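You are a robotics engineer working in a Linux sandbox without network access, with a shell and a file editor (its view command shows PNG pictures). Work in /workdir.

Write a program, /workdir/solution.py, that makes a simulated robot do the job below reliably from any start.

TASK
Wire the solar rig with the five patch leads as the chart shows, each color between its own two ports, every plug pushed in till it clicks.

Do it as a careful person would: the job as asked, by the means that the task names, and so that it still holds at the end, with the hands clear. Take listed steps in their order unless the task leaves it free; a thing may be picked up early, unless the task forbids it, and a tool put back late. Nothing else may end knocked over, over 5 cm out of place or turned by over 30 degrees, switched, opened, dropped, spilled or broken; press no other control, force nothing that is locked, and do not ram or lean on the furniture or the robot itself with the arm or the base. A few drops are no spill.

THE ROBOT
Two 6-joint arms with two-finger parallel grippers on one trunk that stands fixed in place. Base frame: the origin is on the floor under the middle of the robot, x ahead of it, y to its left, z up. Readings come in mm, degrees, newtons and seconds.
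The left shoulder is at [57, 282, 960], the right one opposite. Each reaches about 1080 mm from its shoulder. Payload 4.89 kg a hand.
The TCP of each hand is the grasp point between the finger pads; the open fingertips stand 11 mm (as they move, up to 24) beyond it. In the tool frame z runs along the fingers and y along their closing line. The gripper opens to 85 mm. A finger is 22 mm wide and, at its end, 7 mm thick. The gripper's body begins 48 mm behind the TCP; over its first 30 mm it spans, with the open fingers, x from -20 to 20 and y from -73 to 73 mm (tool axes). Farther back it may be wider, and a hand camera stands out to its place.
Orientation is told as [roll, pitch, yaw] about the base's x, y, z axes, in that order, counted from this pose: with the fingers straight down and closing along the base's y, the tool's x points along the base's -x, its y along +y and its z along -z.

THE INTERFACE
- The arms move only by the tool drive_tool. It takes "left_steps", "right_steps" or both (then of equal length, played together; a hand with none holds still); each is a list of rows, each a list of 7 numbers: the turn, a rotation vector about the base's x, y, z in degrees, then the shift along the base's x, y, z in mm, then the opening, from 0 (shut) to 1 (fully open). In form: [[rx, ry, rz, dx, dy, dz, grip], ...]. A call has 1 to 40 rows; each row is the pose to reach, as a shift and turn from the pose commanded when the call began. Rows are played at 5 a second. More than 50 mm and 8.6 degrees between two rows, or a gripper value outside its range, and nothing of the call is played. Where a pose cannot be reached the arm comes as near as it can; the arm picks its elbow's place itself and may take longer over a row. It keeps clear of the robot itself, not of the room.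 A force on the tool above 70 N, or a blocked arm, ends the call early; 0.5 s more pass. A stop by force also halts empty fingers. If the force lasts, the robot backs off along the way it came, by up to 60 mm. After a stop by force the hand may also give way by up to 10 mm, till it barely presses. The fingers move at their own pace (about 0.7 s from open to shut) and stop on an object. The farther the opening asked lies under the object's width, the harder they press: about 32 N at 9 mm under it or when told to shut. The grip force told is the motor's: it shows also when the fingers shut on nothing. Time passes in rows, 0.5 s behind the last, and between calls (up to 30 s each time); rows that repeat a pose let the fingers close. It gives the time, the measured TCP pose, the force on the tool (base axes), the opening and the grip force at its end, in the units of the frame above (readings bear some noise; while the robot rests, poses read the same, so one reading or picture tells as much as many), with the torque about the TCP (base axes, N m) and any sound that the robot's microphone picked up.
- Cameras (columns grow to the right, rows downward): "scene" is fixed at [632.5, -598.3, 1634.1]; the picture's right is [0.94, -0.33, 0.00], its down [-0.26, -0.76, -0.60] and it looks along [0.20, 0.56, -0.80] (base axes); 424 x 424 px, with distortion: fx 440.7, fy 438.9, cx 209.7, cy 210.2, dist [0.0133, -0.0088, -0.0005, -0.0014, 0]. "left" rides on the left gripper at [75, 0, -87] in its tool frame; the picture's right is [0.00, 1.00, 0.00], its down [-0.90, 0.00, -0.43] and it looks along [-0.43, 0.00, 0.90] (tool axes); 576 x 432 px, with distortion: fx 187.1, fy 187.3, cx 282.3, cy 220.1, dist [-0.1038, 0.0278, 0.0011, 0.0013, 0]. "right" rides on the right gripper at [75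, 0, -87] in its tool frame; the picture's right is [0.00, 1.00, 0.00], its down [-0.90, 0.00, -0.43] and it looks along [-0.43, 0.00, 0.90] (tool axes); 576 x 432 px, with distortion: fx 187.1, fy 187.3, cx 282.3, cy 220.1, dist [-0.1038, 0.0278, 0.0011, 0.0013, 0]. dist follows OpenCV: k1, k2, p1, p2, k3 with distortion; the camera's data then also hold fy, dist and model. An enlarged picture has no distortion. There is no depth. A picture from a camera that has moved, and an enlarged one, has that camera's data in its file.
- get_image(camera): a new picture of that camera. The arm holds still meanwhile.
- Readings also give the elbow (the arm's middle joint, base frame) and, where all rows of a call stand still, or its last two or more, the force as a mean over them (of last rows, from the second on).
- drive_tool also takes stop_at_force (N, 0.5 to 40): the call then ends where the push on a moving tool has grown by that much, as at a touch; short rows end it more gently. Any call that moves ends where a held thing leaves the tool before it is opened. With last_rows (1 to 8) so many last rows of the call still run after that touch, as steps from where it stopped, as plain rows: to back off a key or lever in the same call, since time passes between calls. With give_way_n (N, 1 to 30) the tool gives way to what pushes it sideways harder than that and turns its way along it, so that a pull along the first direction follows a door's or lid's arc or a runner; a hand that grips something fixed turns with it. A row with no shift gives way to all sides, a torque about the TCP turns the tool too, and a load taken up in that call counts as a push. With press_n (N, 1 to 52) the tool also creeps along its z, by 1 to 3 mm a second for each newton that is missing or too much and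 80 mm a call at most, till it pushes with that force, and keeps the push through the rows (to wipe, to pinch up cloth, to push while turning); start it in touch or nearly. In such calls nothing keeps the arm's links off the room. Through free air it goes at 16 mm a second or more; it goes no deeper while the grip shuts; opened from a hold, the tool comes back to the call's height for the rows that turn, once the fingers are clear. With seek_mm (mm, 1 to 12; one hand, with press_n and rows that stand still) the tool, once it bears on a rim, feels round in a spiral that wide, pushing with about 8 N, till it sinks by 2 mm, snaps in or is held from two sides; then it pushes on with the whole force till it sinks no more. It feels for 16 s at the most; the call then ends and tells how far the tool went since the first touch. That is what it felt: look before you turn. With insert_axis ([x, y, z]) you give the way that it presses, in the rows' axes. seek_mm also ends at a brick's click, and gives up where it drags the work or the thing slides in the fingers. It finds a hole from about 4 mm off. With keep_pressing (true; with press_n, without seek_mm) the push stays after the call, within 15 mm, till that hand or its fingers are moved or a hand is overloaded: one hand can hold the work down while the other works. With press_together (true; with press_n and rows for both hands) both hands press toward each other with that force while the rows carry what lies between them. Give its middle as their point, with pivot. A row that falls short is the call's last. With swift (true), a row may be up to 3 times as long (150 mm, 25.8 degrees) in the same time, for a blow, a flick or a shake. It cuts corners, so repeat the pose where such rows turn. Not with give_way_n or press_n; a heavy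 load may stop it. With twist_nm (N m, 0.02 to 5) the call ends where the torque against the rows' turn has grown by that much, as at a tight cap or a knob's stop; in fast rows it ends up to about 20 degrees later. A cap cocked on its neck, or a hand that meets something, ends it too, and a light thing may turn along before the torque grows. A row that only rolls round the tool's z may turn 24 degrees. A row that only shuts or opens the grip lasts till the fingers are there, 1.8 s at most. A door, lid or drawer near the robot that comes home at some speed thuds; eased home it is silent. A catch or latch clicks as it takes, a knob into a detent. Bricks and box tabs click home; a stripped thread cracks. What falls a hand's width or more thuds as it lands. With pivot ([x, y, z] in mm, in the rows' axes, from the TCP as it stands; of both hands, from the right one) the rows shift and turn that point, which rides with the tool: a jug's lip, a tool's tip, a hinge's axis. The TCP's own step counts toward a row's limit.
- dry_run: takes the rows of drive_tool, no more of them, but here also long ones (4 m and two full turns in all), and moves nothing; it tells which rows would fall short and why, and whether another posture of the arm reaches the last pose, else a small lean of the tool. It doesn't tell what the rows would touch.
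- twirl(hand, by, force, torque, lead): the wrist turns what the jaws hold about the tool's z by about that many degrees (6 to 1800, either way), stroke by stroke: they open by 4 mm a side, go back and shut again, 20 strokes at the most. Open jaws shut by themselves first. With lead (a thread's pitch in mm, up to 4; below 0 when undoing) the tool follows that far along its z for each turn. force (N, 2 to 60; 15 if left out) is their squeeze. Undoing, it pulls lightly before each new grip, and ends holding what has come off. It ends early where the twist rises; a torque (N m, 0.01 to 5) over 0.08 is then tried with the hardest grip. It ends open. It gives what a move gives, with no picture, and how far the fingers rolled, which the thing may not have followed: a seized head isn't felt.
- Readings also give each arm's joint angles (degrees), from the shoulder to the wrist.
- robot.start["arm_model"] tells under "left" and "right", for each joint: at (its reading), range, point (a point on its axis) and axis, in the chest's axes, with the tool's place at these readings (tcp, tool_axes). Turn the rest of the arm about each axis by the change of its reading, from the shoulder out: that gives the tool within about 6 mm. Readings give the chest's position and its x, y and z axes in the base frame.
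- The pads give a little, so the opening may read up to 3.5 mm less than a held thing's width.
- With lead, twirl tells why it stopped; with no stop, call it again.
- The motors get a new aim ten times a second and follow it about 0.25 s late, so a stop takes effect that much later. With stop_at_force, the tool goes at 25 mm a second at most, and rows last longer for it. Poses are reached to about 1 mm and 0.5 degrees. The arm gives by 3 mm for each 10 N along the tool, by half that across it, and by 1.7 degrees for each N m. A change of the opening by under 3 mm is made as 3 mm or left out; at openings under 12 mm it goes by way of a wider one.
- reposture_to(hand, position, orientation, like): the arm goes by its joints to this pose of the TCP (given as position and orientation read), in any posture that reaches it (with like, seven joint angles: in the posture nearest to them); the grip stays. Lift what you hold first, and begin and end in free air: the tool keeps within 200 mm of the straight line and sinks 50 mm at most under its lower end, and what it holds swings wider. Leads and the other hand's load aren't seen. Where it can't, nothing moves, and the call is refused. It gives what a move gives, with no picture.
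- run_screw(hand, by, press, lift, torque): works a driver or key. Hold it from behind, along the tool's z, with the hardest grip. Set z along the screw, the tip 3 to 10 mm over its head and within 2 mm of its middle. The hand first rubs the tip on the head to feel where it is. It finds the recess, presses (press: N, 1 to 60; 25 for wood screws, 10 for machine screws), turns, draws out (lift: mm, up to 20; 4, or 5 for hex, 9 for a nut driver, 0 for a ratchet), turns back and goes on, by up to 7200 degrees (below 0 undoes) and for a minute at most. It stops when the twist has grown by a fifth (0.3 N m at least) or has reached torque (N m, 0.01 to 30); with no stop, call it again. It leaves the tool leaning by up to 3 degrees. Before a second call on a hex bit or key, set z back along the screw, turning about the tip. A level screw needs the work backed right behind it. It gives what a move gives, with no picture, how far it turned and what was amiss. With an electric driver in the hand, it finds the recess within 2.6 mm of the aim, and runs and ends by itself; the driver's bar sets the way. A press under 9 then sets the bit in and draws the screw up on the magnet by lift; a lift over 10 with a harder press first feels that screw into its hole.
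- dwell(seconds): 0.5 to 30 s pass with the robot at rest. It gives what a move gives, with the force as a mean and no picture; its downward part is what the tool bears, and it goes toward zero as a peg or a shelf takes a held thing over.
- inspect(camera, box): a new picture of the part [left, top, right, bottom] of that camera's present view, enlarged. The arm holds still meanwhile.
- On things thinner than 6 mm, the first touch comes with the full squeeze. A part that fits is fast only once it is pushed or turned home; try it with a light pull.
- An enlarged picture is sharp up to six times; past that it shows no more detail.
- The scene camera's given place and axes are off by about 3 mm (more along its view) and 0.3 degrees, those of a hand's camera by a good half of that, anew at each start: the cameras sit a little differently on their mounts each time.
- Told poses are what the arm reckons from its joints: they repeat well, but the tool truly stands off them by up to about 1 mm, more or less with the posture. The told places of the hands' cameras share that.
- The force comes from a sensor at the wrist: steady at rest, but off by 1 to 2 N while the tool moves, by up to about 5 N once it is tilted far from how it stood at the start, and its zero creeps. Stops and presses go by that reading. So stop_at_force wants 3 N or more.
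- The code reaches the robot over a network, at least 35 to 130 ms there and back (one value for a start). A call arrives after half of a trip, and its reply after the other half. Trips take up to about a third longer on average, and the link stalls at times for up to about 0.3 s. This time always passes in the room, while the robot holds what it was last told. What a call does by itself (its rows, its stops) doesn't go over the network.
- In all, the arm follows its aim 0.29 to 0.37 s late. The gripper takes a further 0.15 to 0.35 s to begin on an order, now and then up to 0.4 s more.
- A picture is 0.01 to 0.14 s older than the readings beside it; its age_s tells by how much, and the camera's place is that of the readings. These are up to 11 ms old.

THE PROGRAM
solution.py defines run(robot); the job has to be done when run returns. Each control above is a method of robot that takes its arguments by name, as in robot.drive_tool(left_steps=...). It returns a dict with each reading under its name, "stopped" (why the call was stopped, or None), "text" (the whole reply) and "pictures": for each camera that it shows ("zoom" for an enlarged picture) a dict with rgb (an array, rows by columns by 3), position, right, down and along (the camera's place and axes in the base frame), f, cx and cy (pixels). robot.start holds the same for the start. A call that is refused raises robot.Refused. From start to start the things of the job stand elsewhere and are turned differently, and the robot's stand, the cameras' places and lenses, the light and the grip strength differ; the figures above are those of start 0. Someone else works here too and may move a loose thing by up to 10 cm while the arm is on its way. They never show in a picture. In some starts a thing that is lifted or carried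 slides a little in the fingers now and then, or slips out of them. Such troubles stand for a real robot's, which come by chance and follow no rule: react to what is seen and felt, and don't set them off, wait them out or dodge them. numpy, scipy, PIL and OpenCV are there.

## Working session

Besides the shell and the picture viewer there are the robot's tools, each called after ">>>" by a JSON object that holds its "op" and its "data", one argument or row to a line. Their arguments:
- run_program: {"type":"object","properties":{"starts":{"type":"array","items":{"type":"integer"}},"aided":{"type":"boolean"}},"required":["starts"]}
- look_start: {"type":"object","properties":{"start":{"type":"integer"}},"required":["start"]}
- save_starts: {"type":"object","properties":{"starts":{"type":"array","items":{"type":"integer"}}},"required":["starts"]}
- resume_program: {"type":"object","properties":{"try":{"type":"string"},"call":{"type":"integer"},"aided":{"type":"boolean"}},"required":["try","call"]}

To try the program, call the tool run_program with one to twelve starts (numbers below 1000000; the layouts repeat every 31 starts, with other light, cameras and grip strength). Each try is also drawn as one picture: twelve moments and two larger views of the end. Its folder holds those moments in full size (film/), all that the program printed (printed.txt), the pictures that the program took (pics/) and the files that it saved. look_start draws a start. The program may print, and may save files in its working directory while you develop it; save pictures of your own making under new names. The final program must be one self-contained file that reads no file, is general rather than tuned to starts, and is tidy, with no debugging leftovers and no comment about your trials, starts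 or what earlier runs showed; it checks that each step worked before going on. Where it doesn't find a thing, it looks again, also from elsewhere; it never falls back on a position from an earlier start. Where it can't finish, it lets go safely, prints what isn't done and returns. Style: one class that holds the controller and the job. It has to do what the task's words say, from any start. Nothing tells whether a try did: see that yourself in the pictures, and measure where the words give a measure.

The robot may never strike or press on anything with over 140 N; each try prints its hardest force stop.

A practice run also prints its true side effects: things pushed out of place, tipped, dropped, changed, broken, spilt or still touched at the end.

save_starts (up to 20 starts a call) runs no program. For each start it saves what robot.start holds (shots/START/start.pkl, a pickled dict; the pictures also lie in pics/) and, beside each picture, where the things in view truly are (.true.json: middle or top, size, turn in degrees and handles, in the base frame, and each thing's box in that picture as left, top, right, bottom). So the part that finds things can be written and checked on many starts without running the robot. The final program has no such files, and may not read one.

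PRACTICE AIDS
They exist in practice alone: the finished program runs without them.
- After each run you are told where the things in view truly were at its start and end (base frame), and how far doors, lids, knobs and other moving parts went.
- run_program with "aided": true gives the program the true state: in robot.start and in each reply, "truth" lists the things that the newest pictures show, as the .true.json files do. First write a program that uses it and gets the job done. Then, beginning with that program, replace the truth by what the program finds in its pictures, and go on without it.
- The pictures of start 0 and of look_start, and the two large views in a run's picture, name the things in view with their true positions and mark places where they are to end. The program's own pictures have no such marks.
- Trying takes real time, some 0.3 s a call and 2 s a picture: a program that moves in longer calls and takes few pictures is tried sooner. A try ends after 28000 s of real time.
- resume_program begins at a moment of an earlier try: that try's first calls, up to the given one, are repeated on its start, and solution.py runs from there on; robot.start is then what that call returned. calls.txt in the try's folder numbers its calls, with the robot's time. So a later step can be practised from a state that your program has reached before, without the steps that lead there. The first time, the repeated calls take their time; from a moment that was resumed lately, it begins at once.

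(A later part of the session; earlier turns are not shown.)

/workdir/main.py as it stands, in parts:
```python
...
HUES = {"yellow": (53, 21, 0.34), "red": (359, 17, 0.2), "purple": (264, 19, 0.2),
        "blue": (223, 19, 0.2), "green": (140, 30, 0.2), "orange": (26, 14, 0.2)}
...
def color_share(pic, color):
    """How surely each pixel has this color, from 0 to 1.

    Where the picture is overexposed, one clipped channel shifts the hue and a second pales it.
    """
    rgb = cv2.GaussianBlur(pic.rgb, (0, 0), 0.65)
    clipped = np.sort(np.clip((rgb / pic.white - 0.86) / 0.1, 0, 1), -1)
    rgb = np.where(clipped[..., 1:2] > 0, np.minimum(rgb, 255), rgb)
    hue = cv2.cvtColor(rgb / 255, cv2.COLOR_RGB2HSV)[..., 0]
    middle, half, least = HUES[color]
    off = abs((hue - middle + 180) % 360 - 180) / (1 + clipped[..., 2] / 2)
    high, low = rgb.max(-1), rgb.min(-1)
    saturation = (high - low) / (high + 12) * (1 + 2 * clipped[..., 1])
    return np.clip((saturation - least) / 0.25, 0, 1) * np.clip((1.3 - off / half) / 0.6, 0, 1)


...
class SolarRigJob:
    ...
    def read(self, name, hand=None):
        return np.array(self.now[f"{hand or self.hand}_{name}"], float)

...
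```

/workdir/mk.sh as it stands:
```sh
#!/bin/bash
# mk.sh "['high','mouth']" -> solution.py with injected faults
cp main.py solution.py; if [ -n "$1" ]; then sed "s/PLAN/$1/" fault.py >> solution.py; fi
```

```bash
cd /workdir && sed -n 420,972p main.py
```

```text
    def use(self, hand):
        if hand != self.hand:
            self.park()
            self.hand = hand

    # ---------------------------------------------------------------- cameras

    def picture(self, data, camera):
        axes = np.column_stack([data["right"], data["down"], data["along"]])
        told = frame(data["position"], Rotation.from_matrix(axes).as_matrix())
        tint = self.tints[camera]
        return Picture(np.float32(data["rgb"] / tint), np.float32(255 / tint),
                       nudged(told, self.mount_errors[camera]),
                       np.array([data["f"], data.get("fy", data["f"])]),
                       np.array([data["cx"], data["cy"]]), data.get("dist", np.zeros(5)))

    def snapshot(self, camera):
        return self.picture(self.robot.get_image(camera=camera)["pictures"][camera], camera)

    def zoom(self, point, times):
        """An enlarged picture of a point from the working hand's camera."""
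        lens = self.lenses[self.hand]
        size = np.array(lens.rgb.shape[1::-1])
        half = size / times / 2
        middle = np.clip(project(lens, apply(inv(self.tool()), point)), half, size - half)
        box = [int(v) for v in (*(middle - half), *(middle + half))]
        reply = self.robot.inspect(camera=self.hand, box=box)
        return self.picture(reply["pictures"]["zoom"], self.hand)

    def view_of_ports(self, y, pitch, yaw=0.0):
        """A tool pose, turned so to the rig, with this part of it straight before the camera."""
        ahead = apply(self.lenses[self.hand].pose, Z * 235)
        return self.rig @ tool_pose(y=y, pitch=pitch, yaw=yaw) @ pose(*-ahead)

    def hover(self, aim, distance, opening):
        """Brings the camera onto a tool pose's z axis, this far back; leans to stay in reach."""
        for lean in (0, 8, 16, 24):
            view = aim @ pose(pitch=-lean) @ pose(*(-self.lenses[self.hand].pose[P] - Z * distance))
            if self.reaches(view):
                return self.travel(view, opening)
        raise RuntimeError(f"the {self.hand} hand cannot get a look there")

    # ---------------------------------------------------------------- finding the rig

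    def rough_rigs(self):
        """Rough poses of the rig, as seen from one place after another."""
        for x, y, z in ((600, 0, 1010), (520, 100, 1100), (660, -60, 960)):
            self.travel(tool_pose(x, y * SIDES[self.hand], z, pitch=-28), 85)
            for camera in (self.hand, "scene"):
                rig, score = match_rig(self.snapshot(camera), BENCH_HEIGHT + PORT_HEIGHT)
                dbg("rig", camera, rig[P], angles(rig)[2], score)
                if score > 0.55:
                    yield rig

    def calibrate(self, rough):
        """Sights ports from several sides; solves for the rig's pose and the camera's mounting."""
        side = SIDES[self.hand]
        self.rigs[self.hand], self.mount_errors[self.hand] = rough, np.zeros(6)
        sightings, x = [], np.zeros(10)
        spread = np.array([30, 30, 10, 4, 1.3, 1.3, 1.3, 0.2, 0.2, 0.2])

        def rig_at(x):
            return rough @ pose(*x[:3], yaw=x[3])

        def costs(x):
            misses = [(project(pic._replace(pose=nudged(pic.pose, x[4:])), apply(rig_at(x), Y * y))
                       - uv) * 230 / pic.f for pic, y, uv in sightings]
            miss = np.concatenate(misses) / 0.4
            return np.r_[np.sign(miss) * np.sqrt(2 * np.log1p(miss ** 2 / 2)), x / spread]

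        for y, pitch, yaw in ((0, -42, 0), (100, -40, 32), (100, -8, 0), (150, -40, -32),
                              (290, -40, -30), (290, -42, 15), (290, -8, 0)):
            view = self.view_of_ports(y * side, pitch, yaw * side)
            if not self.reaches(view):
                continue
            self.travel(view, 85)
            pic = self.zoom(apply(self.rig, Y * y * side), 3)
            for name, port_y in PORT_Y.items():
                if abs(port_y - y * side) <= 100:
                    search = 5 if len(sightings) > 5 else 15
                    spot = find_port(pic, self.port(name), SHAPE_OF[COLOR_OF[name]], search)
                    if spot is not None:
                        sightings.append((pic, port_y, project(pic, spot)))
            if not sightings:
                return False
            x = least_squares(costs, x, x_scale=spread).x
            self.rigs[self.hand] = rig_at(x)
        dbg("calib", self.hand, len(sightings), x, self.rig[P], angles(self.rig)[2], np.percentile(abs(costs(x)[:-len(x)]), [50, 90, 100]))
        if len(sightings) < 8 or np.median(abs(costs(x)[:-len(x)])) > 1.2:
            return False
        self.mount_errors[self.hand] = x[4:]
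        return True

    def balance_colors(self):
        """Takes the bench in front of the rig as this camera's grey."""
        self.travel(self.rig @ tool_pose(-150, 40 * SIDES[self.hand], 200))
        pic = self.snapshot(self.hand)
        x, y = np.meshgrid(np.arange(-200, -30, 5), np.arange(-300, 300, 5))
        bench = sample(pic, pic.rgb, apply(self.rig, np.stack([x, y, 0 * x - PORT_HEIGHT], -1)))
        tint = np.median(bench.reshape(-1, 3), 0) * self.tints[self.hand]
        self.tints[self.hand] = np.clip(tint / tint[0], BENCH_TINT - 0.12, BENCH_TINT + 0.12)
        dbg("state", self.hand, repr((self.rig.tolist(), self.mount_errors[self.hand].tolist(), self.tints[self.hand].tolist())))

    def survey(self):
        """Finds the rig and measures it with each hand."""
        self.use("left")
        self.park()
        for hand in SIDES:
            self.use(hand)
            if not any(self.calibrate(rough) for rough in self.rough_rigs()):
                raise RuntimeError("the rig was not found")
            self.balance_colors()

    # ---------------------------------------------------------------- finding plugs

    def color_map(self, pics, color, low, high):
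        """A color's share on the level of lying plugs, a pixel a mm, over a range of rig x and y.

        The devices and the plugs that are already in are left out.
        """
        x, y = np.meshgrid(np.arange(low[0], high[0]), np.arange(low[1], high[1]))
        points = apply(self.rig, np.stack([x, y, 0 * x + 6 - PORT_HEIGHT], -1))
        layers = []
        for pic in pics:
            share = color_share(pic, color)
            for name in self.seated & set(CHART[color][1:]):
                uv = project(pic, apply(self.port(name), cone(0, 12, -BODY - BOOT, 9)))
                cv2.fillConvexPoly(share, cv2.convexHull(np.int32(uv)), 0)
            layers.append(sample(pic, share, points))
        return np.float32(np.max(layers, 0) * ((x < -4) | (abs(y) > RIG_HALF_LENGTH)))

    def spot_plugs(self, pic, share, shape, low):
        """Poses of what looks like a lying plug on a color map, the likeliest first."""
        share = np.pad(share, 60)
        disk = np.float32(cv2.getStructuringElement(cv2.MORPH_ELLIPSE, (13, 13)))
        wide = np.float32(cv2.getStructuringElement(cv2.MORPH_ELLIPSE, (41, 41)))
        thick = cv2.filter2D(share, -1, disk / disk.sum())
        thick[cv2.filter2D(share, -1, wide / wide.sum()) > 0.6] = 0
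        hulls, found = plug_hulls(shape), []
        for _ in range(12):
            row, column = np.unravel_index(thick.argmax(), thick.shape)
            if thick[row, column] < 0.55:
                break
            middle = np.array([column - 60 + low[0], row - 60 + low[1]])
            sight = np.r_[middle, 6 - PORT_HEIGHT] - self.on_rig(pic.pose[P])
            patch, results = share[row - 60:row + 61, column - 60:column + 61], []
            for yaw in range(-180, 180, 6):
                inside = np.zeros((85, 85), np.uint8)
                for hull in hulls:
                    points = apply(pose(yaw=yaw), hull)
                    flat = points[:, :2] - points[:, 2:] * sight[:2] / sight[2]
                    polygon = cv2.convexHull(np.int32((flat + 42) * 16))
                    cv2.fillConvexPoly(inside, polygon, 1, shift=4)
                around = cv2.dilate(inside, np.ones((7, 7))) - inside
                weights = np.float32(inside / inside.sum() - around / around.sum())
                _, score, _, at = cv2.minMaxLoc(cv2.matchTemplate(patch, weights, cv2.TM_CCORR))
                results.append((score, *(middle + at - 18), yaw))
            found.append(max(results))
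            cv2.circle(thick, (int(column), int(row)), 16, 0, -1)
        plugs = []
        for score, x, y, yaw in sorted(found, reverse=True):
            plug = self.rig @ pose(x, y, shape.height / 2 - PORT_HEIGHT, yaw=yaw)
            if score > 0.58 and all(norm(plug[P] - other[P]) > 14 for other in plugs):
                plugs.append(plug)
                dbg("   spot", shape.width, score, plug[P][:2], yaw)
        return plugs

    def follow_cord(self, maps, color, plug, low, length):
        """Points along a plug's cord in rig x and y, with its own and other colors' shares."""
        local = inv(self.rig) @ plug
        start = apply(local, -BOOT * X)[:2] - low
        path = np.r_[np.linspace(local[:2, 3] - low, start, 6)[:-1],
                     trace_cord(maps[color], start, angles(local)[2] + 180, length)]
        fine = np.linspace(path[:-1], path[1:], 5, axis=1)[..., ::-1].T
        shares = {name: map_coordinates(maps[name], fine, order=1) for name in maps}
        own = shares.pop(color).mean(0)
        return path[:-1] + low, own, np.max(list(shares.values()), (0, 1))

    def overview(self, x, y):
        """Looks over the bench from above a spot; gives each color's jobs."""
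        self.travel(self.rig @ tool_pose(x, y * SIDES[self.hand], 260), 85)
        pics = [self.zoom(apply(self.rig, [-150, 260 * side, -PORT_HEIGHT]), 2) for side in (1, -1)]
        low, high = np.array([-340, -600]), np.array([50, 600])
        maps = {color: self.color_map(pics, color, low, high) for color in CHART}
        jobs = {}
        for color in CHART:
            ports = [name for name in CHART[color][1:] if name not in self.seated]
            plugs = self.spot_plugs(pics[0], maps[color], SHAPE_OF[color], low) if ports else []
            plugs = sorted(plugs[:len(ports)], key=lambda plug: -self.on_rig(plug[P])[1])
            if len(plugs) == 1:
                ports.sort(key=lambda name: norm(self.port(name)[P] - plugs[0][P]))
            jobs[color] = []
            for plug, port in zip(plugs, ports):
                others = self.follow_cord(maps, color, plug, low, 120)[2]
                covered = np.max(others * np.linspace(2.5, 0, len(others)))
                jobs[color].append(Job(plug, port, covered))
        return jobs

    def find_jobs(self):
        """A job for every loose plug; looks from other spots as long as some are not seen."""
        best = dict.fromkeys(CHART, [])
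        for x, y in ((-125, 40), (-190, 220), (-190, -60), (-70, 130)):
            for color, jobs in self.overview(x, y).items():
                best[color] = max(best[color], jobs, key=len)
            if sum(map(len, best.values())) + len(self.seated) == len(PORT_Y):
                break
        return [job for jobs in best.values() for job in jobs
                if self.setbacks[job.port] < MAX_SETBACKS]

    def choose(self, jobs):
        """A plug that no other cord lies over, and whose own will not lie over other loose ones."""
        def cost(job):
            others = [apply(inv(self.port(job.port)), other.plug[P])
                      for other in jobs if other is not job]
            crowding = sum(np.exp(-(y / 30) ** 2) * (2 if x > -70 else 1) for x, y, _ in others)
            put_off = 3 * (self.setbacks[job.port] // 4)
            return crowding + job.covered + put_off - PORT_Y[job.port] / 2000

        dbg("covered", [(job.port, round(float(job.covered), 1)) for job in jobs if job.covered > 0.2])
        return min(jobs, key=cost)

    # ---------------------------------------------------------------- taking a plug

    @staticmethod
    def grasp_on(plug, shape):
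        """The tool's pose with the fingertips on a plug's flanks, just above its underside."""
        _, pitch, yaw = angles(plug)
        low = 1 - shape.height / 2 + 11 * np.sin(np.radians(LEAN))
        upright = pose(*plug[P], 0, np.clip(pitch, -8, 8), yaw)
        return upright @ tool_pose(-1, 0, low, pitch=-LEAN) @ pose(z=-FINGER)

    def look_closely(self, plug, color):
        """Measures a lying plug, looking along the way that the fingers will take."""
        shape = SHAPE_OF[color]
        for _ in range(3):
            self.hover(self.grasp_on(plug, shape), 215, shape.width + 9)
            pic = self.zoom(plug[P], 4)
            low = np.round(self.on_rig(plug[P])[:2]) - 70
            spotted = self.spot_plugs(pic, self.color_map([pic], color, low, low + 140), shape, low)
            if not spotted:
                break
            guess = min(spotted, key=lambda other: norm(other[P] - plug[P]))
            moved = inv(plug) @ guess
            plug, agreement = fit_plug(pic, color, guess, [3, 3, 1.5, 4, 3, 8])
            dbg("close", plug[P], angles(plug), agreement)
            if agreement < 0.5 or self.on_rig(plug[P])[2] > -10:
                break
            if norm(moved[P]) < 20 and abs(angles(moved)[2]) < 25:
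                return plug, pic
        raise RuntimeError(f"the {color} plug is not where it was seen")

    def reach_down(self, grasp, beyond=7):
        """Lowers the open fingers onto a grasp, feeling on for the bench; False if blocked."""
        near_devices = self.on_rig(grasp[P])[0] > -55
        self.move(grasp @ pose(z=-115), limit=8 if near_devices else None)
        self.move(grasp @ pose(z=-50), limit=8 if near_devices else None)
        self.feel(grasp @ pose(z=beyond))
        dbg("touch", apply(inv(self.tool()), grasp[P]))
        if (inv(grasp) @ self.tool())[2, 3] < -5:
            return False
        self.move(self.tool() @ pose(z=-1.5))
        return True

    def slide_onto(self, plug, grasp):
        """Slides the open fingers onto a plug from its tip, shoving aside what lies beside it."""
        ahead = unit(plug[:3, 0] * [1, 1, 0]) * 44
        if self.on_rig(plug[P] + ahead)[0] > -18:
            return False
        dbg("SLIDE")
        self.move(grasp @ pose(z=-60), step=20, limit=GENTLE)
        if not self.reach_down(shifted(grasp, ahead)):
            return False
        goal = shifted(self.tool(), -ahead)
        self.feel(goal)
        return norm(self.offset(goal)) < 3

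    def grip(self, plug, color):
        """Shuts the fingers on a plug, which they center and square, and notes how it is held."""
        self.holding = color
        self.set_opening(0)
        dbg("width", self.read("width"), self.read("gripper_force"))
        local = inv(self.tool()) @ plug
        axis = unit(local[:3, 0] * [1, 0, 1])
        self.held = frame(local[P] * [1, 0, 1], np.column_stack([axis, Y, np.cross(axis, Y)]))
        self.held_looks = self.held.copy()
        self.sight_held()

    def check_grip(self):
        if abs(self.read("width") - SHAPE_OF[self.holding].width) > 1.5:
            raise RuntimeError(f"the {self.holding} plug is not held by its flanks")

    def sight_held(self):
        """Sees the held plug and takes its place anew if it has slid; gives the picture."""
        self.check_grip()
        before = self.tool() @ self.held_looks
        pic = self.zoom(apply(before, X * 6), 5)
        plug, agreement = fit_plug(pic, self.holding, before, [3, 1, 3, 0.5, 6, 1], held=True)
        dbg("held", (inv(before) @ plug)[P], angles(inv(before) @ plug)[1], agreement)
        if agreement < 0.4:
            raise RuntimeError(f"the {self.holding} plug is not held straight")
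        slip, ray = inv(before) @ plug, unit(-apply(inv(before), pic.pose[P]))
        along, across = slip[P] @ ray, slip[P] @ np.cross(ray, Y)
        if abs(along) > 2.4 or abs(across) > 0.7 or abs(angles(slip)[1]) > 2.5:
            dbg("SLIP", slip[P], angles(slip)[1], along, across)
            self.held = self.held @ slip
        self.held_looks = inv(self.tool()) @ plug
        self.held[1, 3] = self.held_looks[1, 3]
        fingertips = apply(inv(self.held), Z * FINGER)
        dbg("tips", fingertips)
        if not -9 < fingertips[0] < 2 or fingertips[2] > 2.5:
            raise RuntimeError(f"the {self.holding} plug has slid too far in the fingers")
        return pic

    def take(self, plug, color):
        """Picks out a lying plug and grips it."""
        plug, above = self.look_closely(plug, color)
        grasp = self.grasp_on(plug, SHAPE_OF[color])
        if not self.reach_down(grasp) and not self.slide_onto(plug, grasp):
            raise RuntimeError(f"there is no room for the fingers at the {color} plug")
        near = self.zoom(apply(plug, -X * 5), 5)
        again, agreement = fit_plug(near, color, plug, [3, 3, 3, 4, 3, 5])
        dbg("low", (inv(plug) @ again)[P], angles(again), agreement)
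        if agreement < 0.4:
            raise RuntimeError(f"the {color} plug is not between the fingers")
        self.grip(merge_fits([above, near], [plug, again]), color)

    def draw_out(self, plug, color):
        """Frees a plug that cannot be gripped by drawing its cord along, well within the bench."""
        middle = self.on_rig(apply(plug, -X * 90))
        self.hover(self.rig @ tool_pose(min(middle[0], -70), middle[1], -PORT_HEIGHT), 290, 22)
        pic = self.zoom(apply(self.rig, middle), 2)
        low = np.round(middle[:2]) - 160
        maps = {name: self.color_map([pic], name, low, low + 320) for name in CHART}
        path, own, _ = self.follow_cord(maps, color, plug, low, 170)
        others = np.max([maps[name] for name in CHART if name != color], 0)
        room = map_coordinates(distance_transform_edt(others < 0.4), (path - low).T[::-1], order=1)
        spots = [i for i in range(9, len(path) - 3)
                 if own[i - 2:i + 2].min() > 0.6 and 20 - BENCH_FRONT < path[i, 0] < -60]
        if not spots:
            raise RuntimeError(f"no free stretch of the {color} cord is in sight")
        i = max(spots, key=lambda i: min(room[i - 2:i + 3].min(), 22) - 0.3 * i)
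        onward = unit(path[i + 2] - path[i - 2])
        yaw = (np.degrees(np.arctan2(onward[1], onward[0])) + 90) % 180 - 90
        grasp = self.rig @ tool_pose(*path[i], FINGER - PORT_HEIGHT, yaw=yaw)
        dbg("draw", i, path[i], onward, room[i])
        if not self.reach_down(grasp):
            raise RuntimeError(f"there is no room for the fingers at the {color} cord")
        self.holding = color
        self.set_opening(0)
        dbg("cord", self.read("width"))
        if not 1 < self.read("width") < CORD + 3:
            raise RuntimeError(f"the {color} cord is not in the fingers")
        self.move(self.tool() @ pose(z=-6))
        way = np.r_[65 * unit(onward - [0.4, 0]), 0]
        way[0] = max(way[0], 130 - BENCH_FRONT - self.on_rig(plug[P])[0])
        self.feel(shifted(self.tool(), self.rig[R] @ way))
        self.let_go()

    # ---------------------------------------------------------------- plugging in

    def plug_in_hand(self, origin):
        """Where the held plug's middle is in a frame."""
        return (inv(origin) @ self.tool() @ self.held)[P]

    def carry(self, name):
        """Brings the held plug before a port: away from the devices, then over the other plugs."""
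        goal = self.port(name) @ pose(-BODY - SHAPE_OF[self.holding].tip - STANDOFF)
        too_near = self.plug_in_hand(self.rig)[0] + 48
        if too_near > 0:
            back = shifted(self.tool(), Z * 5 - self.rig[:3, 0] * too_near)
            self.move(back, step=20, limit=GENTLE)
        start, end = self.tool(), goal @ inv(self.held)
        above = shifted(end, Z * 24)
        for way in (shifted(start, Z * (above[2, 3] - start[2, 3])), above, end):
            self.move(way, step=20, limit=GENTLE)
            self.check_grip()

    def sight_port(self, name):
        """Sees the port and the held plug in one picture; gives the port's pose."""
        port = self.port(name)
        spot = find_port(self.sight_held(), port, SHAPE_OF[self.holding], 4)
        dbg("sight", None if spot is None else apply(inv(port), spot))
        return port if spot is None else frame(spot, port[R])

    def press(self, port, force, rock=0.0, rows=12):
        """Pushes toward a port; rocking up and down about its mouth frees a plug that is canted."""
        turns = rock * np.sin(np.linspace(0, 2 * np.pi, rows + 1)[1:])
        steps = [[*(port[:3, 1] * turn), 0, 0, 0] for turn in turns]
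        options = {"pivot": (port[P] - self.tool()[P]).tolist()} if rock else {}
        self.play(steps, press_n=force, insert_axis=port[:3, 0].tolist(), **options)

    def ease(self, port):
        """Takes the push off."""
        push = -self.read("wrist_force") @ port[:3, 0]
        self.play([[0, 0, 0, *(-port[:3, 0] * max(push - 3, 0) / ARM_STIFFNESS)]])

    def push_home(self, port):
        """Pushes the held plug in, harder as needed, till it clicks; else draws it back."""
        tip = SHAPE_OF[self.holding].tip
        self.check_grip()
        self.clicked = False
        for force, rock in ((21, 0), (25, 3), (31, 3), (38, 4), (45, 4)):
            self.press(port, force, rock, 20 if rock else 14)
            depth = self.plug_in_hand(port)[0] + BODY + tip
            dbg("press", force, self.clicked, depth, (inv(port) @ self.tool() @ self.held)[1:3, 3], self.read("wrist_force") @ port[R], self.read("width"))
            if self.clicked or not 2.5 < depth < tip + 3:
                break
        if not self.clicked:
            self.ease(port)         # a plug may still click as the push comes off
        if self.clicked:
            self.press(port, min(force, 28), rows=5)
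            dbg("bottom", (inv(port) @ self.tool() @ self.held)[0, 3] + BODY)
            self.ease(port)
            return True
        self.move(shifted(self.tool(), -port[:3, 0] * (depth + STANDOFF)), step=10)
        return False

    def insert(self, name):
        """Lines the held plug up with its port and pushes it home."""
        mouth = -BODY - SHAPE_OF[self.holding].tip
        for rise in (0, 1.2, -1.2):
            port = self.sight_port(name)
            self.settle(port @ pose(mouth - 3, 0, rise) @ inv(self.held))
            if self.push_home(port):
                return
        raise RuntimeError(f"the plug did not go into {name}")

    def let_go(self):
        self.set_opening(SHAPE_OF[self.holding].width + 10)
        self.holding = None
        self.rise()

    def recover(self):
        """Lays down what the hand holds and lifts the hand clear."""
        x, _, z = self.on_rig(self.tool()[P])
        if self.holding and self.read("width") > 2 and z > 0:
            self.feel(shifted(self.tool(), self.rig[:3, 0] * min(-90 - x, 0)))
            self.feel(shifted(self.tool(), -Z * (z + 14)))
        if self.holding:
            self.let_go()
        self.rise()

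    # ---------------------------------------------------------------- checking

    def gap_at(self, name):
        """How far a port's plug sticks out; None if there is none of the right color in it."""
        self.use("left" if PORT_Y[name] > 0 else "right")
        self.travel(self.view_of_ports(PORT_Y[name], -8), 85)
        color, home = COLOR_OF[name], self.port(name) @ pose(-BODY)
        pic = self.zoom(apply(home, -X * 6), 5)
        fits = [fit_plug(pic, color, home @ pose(-out), [3, 1, 0.1, 1, 1, 1]) for out in (0, 5)]
        plug, agreement = max(fits, key=lambda fit: fit[1])
        dbg("check", name, (inv(home) @ plug)[P], angles(inv(home) @ plug), agreement)
        x, y, _ = apply(inv(home), plug[P])
        return -x if agreement > 0.45 and abs(y) < 4 else None

    def reseat(self, name, gap):
        """Grips a plug that sticks out of its port and pushes it home."""
        color, plug = COLOR_OF[name], self.port(name) @ pose(-BODY - gap)
        self.set_opening(SHAPE_OF[color].width + 10)
        if not self.reach_down(self.grasp_on(plug @ pose(-1), SHAPE_OF[color]), beyond=1.5):
            raise RuntimeError(f"there is no room for the fingers at {name}")
        self.grip(plug, color)
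        if not self.push_home(self.port(name)):
            self.insert(name)
        self.seated.add(name)
        self.let_go()

    def check_port(self, name):
        """Looks whether a port's plug is in, and pushes it home if it sticks out."""
        gap = self.gap_at(name)
        if gap is None or gap > 1.2:
            dbg("NOT IN", name, gap)
            self.seated.discard(name)
        if gap is not None and name not in self.seated:
            self.reseat(name, gap)

    # ---------------------------------------------------------------- the job

    def pick_hand(self, plug, name):
        """Works on with a hand that reaches plug and port, or else at least the plug."""
        shape = SHAPE_OF[COLOR_OF[name]]
        middle = (plug[1, 3] + self.port(name)[1, 3]) / 2 + 30 * SIDES[self.hand]
        hands = sorted(SIDES, key=lambda hand: -SIDES[hand] * middle)
        way = [shifted(self.grasp_on(end, shape), Z * z)
               for end in (plug, self.port(name)) for z in (60, 0, 60)]
        for goals in (way, way[:3]):
            for hand in hands:
                self.use(hand)
                if self.reaches(*goals):
                    return
        raise RuntimeError(f"no hand reaches the {COLOR_OF[name]} plug")

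    def wire(self, job):
        """Takes one plug and plugs it in."""
        self.pick_hand(job.plug, job.port)
        dbg("==", job.port, self.hand, self.now["clock"])
        self.take(job.plug, COLOR_OF[job.port])
        self.carry(job.port)
        self.insert(job.port)
        self.seated.add(job.port)
        self.let_go()

    def attempt(self, step, *args):
        """Runs a step; if it fails, leaves the hand empty and clear.  Tells whether it worked."""
        try:
            step(*args)
            return True
        except (RuntimeError, ValueError, cv2.error, self.robot.Refused) as trouble:
            print(f"Setback: {trouble}")
            dbg("HITCH", self.now["clock"], trouble)
            if step != self.recover and self.hand in self.rigs:
                self.attempt(self.recover)
            return False

    def wire_loose_plugs(self):
        """Plugs in what lies on the bench, looking afresh each time; frees a plug that resists."""
        while len(self.seated) < len(PORT_Y):
            jobs = self.find_jobs()
            if not jobs:
                return
            job = self.choose(jobs)
            if self.setbacks[job.port] % 3 == 2:
                self.attempt(self.draw_out, job.plug, COLOR_OF[job.port])
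            elif self.attempt(self.wire, job):
                continue
            else:
                self.attempt(self.check_port, job.port)
            self.setbacks[job.port] += 1

    def wire_rig(self):
        """Wires and checks in turn, till a look at every port finds nothing to put right."""
        for _ in range(4):
            self.attempt(self.wire_loose_plugs)
            self.clicked = False
            for name in sorted(PORT_Y, key=lambda name: -PORT_Y[name] * SIDES[self.hand]):
                self.attempt(self.check_port, name)
            if len(self.seated) == len(PORT_Y) and not self.clicked:
                return

    def run(self):
        if self.attempt(self.survey):
            self.wire_rig()
        self.attempt(self.park)
        missing = [name for name in PORT_Y if name not in self.seated]
        if missing:
            print("Not done: no plug clicked into " + ", ".join(missing))
        else:
            print("All ten plugs are in.")


def run(robot):
    SolarRigJob(robot).run()
```

```bash
cd /workdir && python3 - <<'EOF'
s=open('main.py').read()
old=s[s.index('    rgb = np.where(clipped[..., 1:2] > 0'):s.index('    saturation = (high - low)')]
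new='''    capped = np.minimum(rgb, 255)       # yellow clips in red and green, which then count alike
    hue = cv2.cvtColor((capped if color == "yellow" else rgb) / 255, cv2.COLOR_RGB2HSV)[..., 0]
    middle, half, least = HUES[color]
    off = abs((hue - middle + 180) % 360 - 180) / (1 + clipped[..., 2] / 2)
    high, low = capped.max(-1), capped.min(-1)
'''
s=s.replace(old,new)
open('main.py','w').write(s)
EOF
sed -n '/^def color_share/,/^def match_rig/p' main.py; time python3 t23.py
```

```text
def color_share(pic, color):
    """How surely each pixel has this color, from 0 to 1.

    Where the picture is overexposed, one clipped channel shifts the hue and a second pales it.
    """
    rgb = cv2.GaussianBlur(pic.rgb, (0, 0), 0.65)
    clipped = np.sort(np.clip((rgb / pic.white - 0.86) / 0.1, 0, 1), -1)
    capped = np.minimum(rgb, 255)       # yellow clips in red and green, which then count alike
    hue = cv2.cvtColor((capped if color == "yellow" else rgb) / 255, cv2.COLOR_RGB2HSV)[..., 0]
    middle, half, least = HUES[color]
    off = abs((hue - middle + 180) % 360 - 180) / (1 + clipped[..., 2] / 2)
    high, low = capped.max(-1), capped.min(-1)
    saturation = (high - low) / (high + 12) * (1 + 2 * clipped[..., 1])
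    return np.clip((saturation - least) / 0.25, 0, 1) * np.clip((1.3 - off / half) / 0.6, 0, 1)


def match_rig(pic, height):
bench red level [110.   120.55 145.5  177.35 207.  ]
yellow 13 fails [0 0 0 0 1 0 4 0] p90 err [ 0.   0.   0.4  0.5  0.7  1.  99.   1.2]
red 20 fails [0 0 0 0 0 0 0 0] p90 err [0.1 0.1 0.1 0.1 0.1 0.1 0.2 0.2]
purple 21 fails [0 0 0 0 0 0 2 0] p90 err [0.1 0.1 0.1 0.1 0.2 0.2 0.7 0.6]
blue 21 fails [ 0  0  0  0  7  0 15  6] p90 err [ 0.1  0.1  0.6  0.6 99.   0.9 99.  99. ]
green 17 fails [ 0  0  0  0  0  0 10  1] p90 err [ 0.1  0.1  0.1  0.1  0.1  0.1 99.   0.3]
real	1m43.954s
user	3m11.559s
sys	0m3.058s
```

```bash
cd /workdir && cp main.py main_v8.py && ./mk.sh && cat short.sh && grep -c dbg solution.py
```

```text
#!/bin/bash
for d in "$@"; do echo "#### $d"; grep -v "spot\|^rig\|^state\|^calib\|^covered\|^held\|^low\|^width\|^touch\|^close\|^sight\|^tips\|FAULT None\|^bottom" $d/log.txt | awk '!/^check/ || $NF<0.7 || /^check [A-Z ]*\[ ?-([1-9]|0\.[3-9])/' | sed -E 's/^(press [0-9]+ [A-Za-z]+ [-0-9.]+).*/\1/' | cut -c1-110 | grep -v "snap None" | tr '\n' '|' | sed 's/|==/\n==/g' | grep -v '^== [A-Za-z .0-9]*|press 21 True [0-9.]*$'; done
24
```

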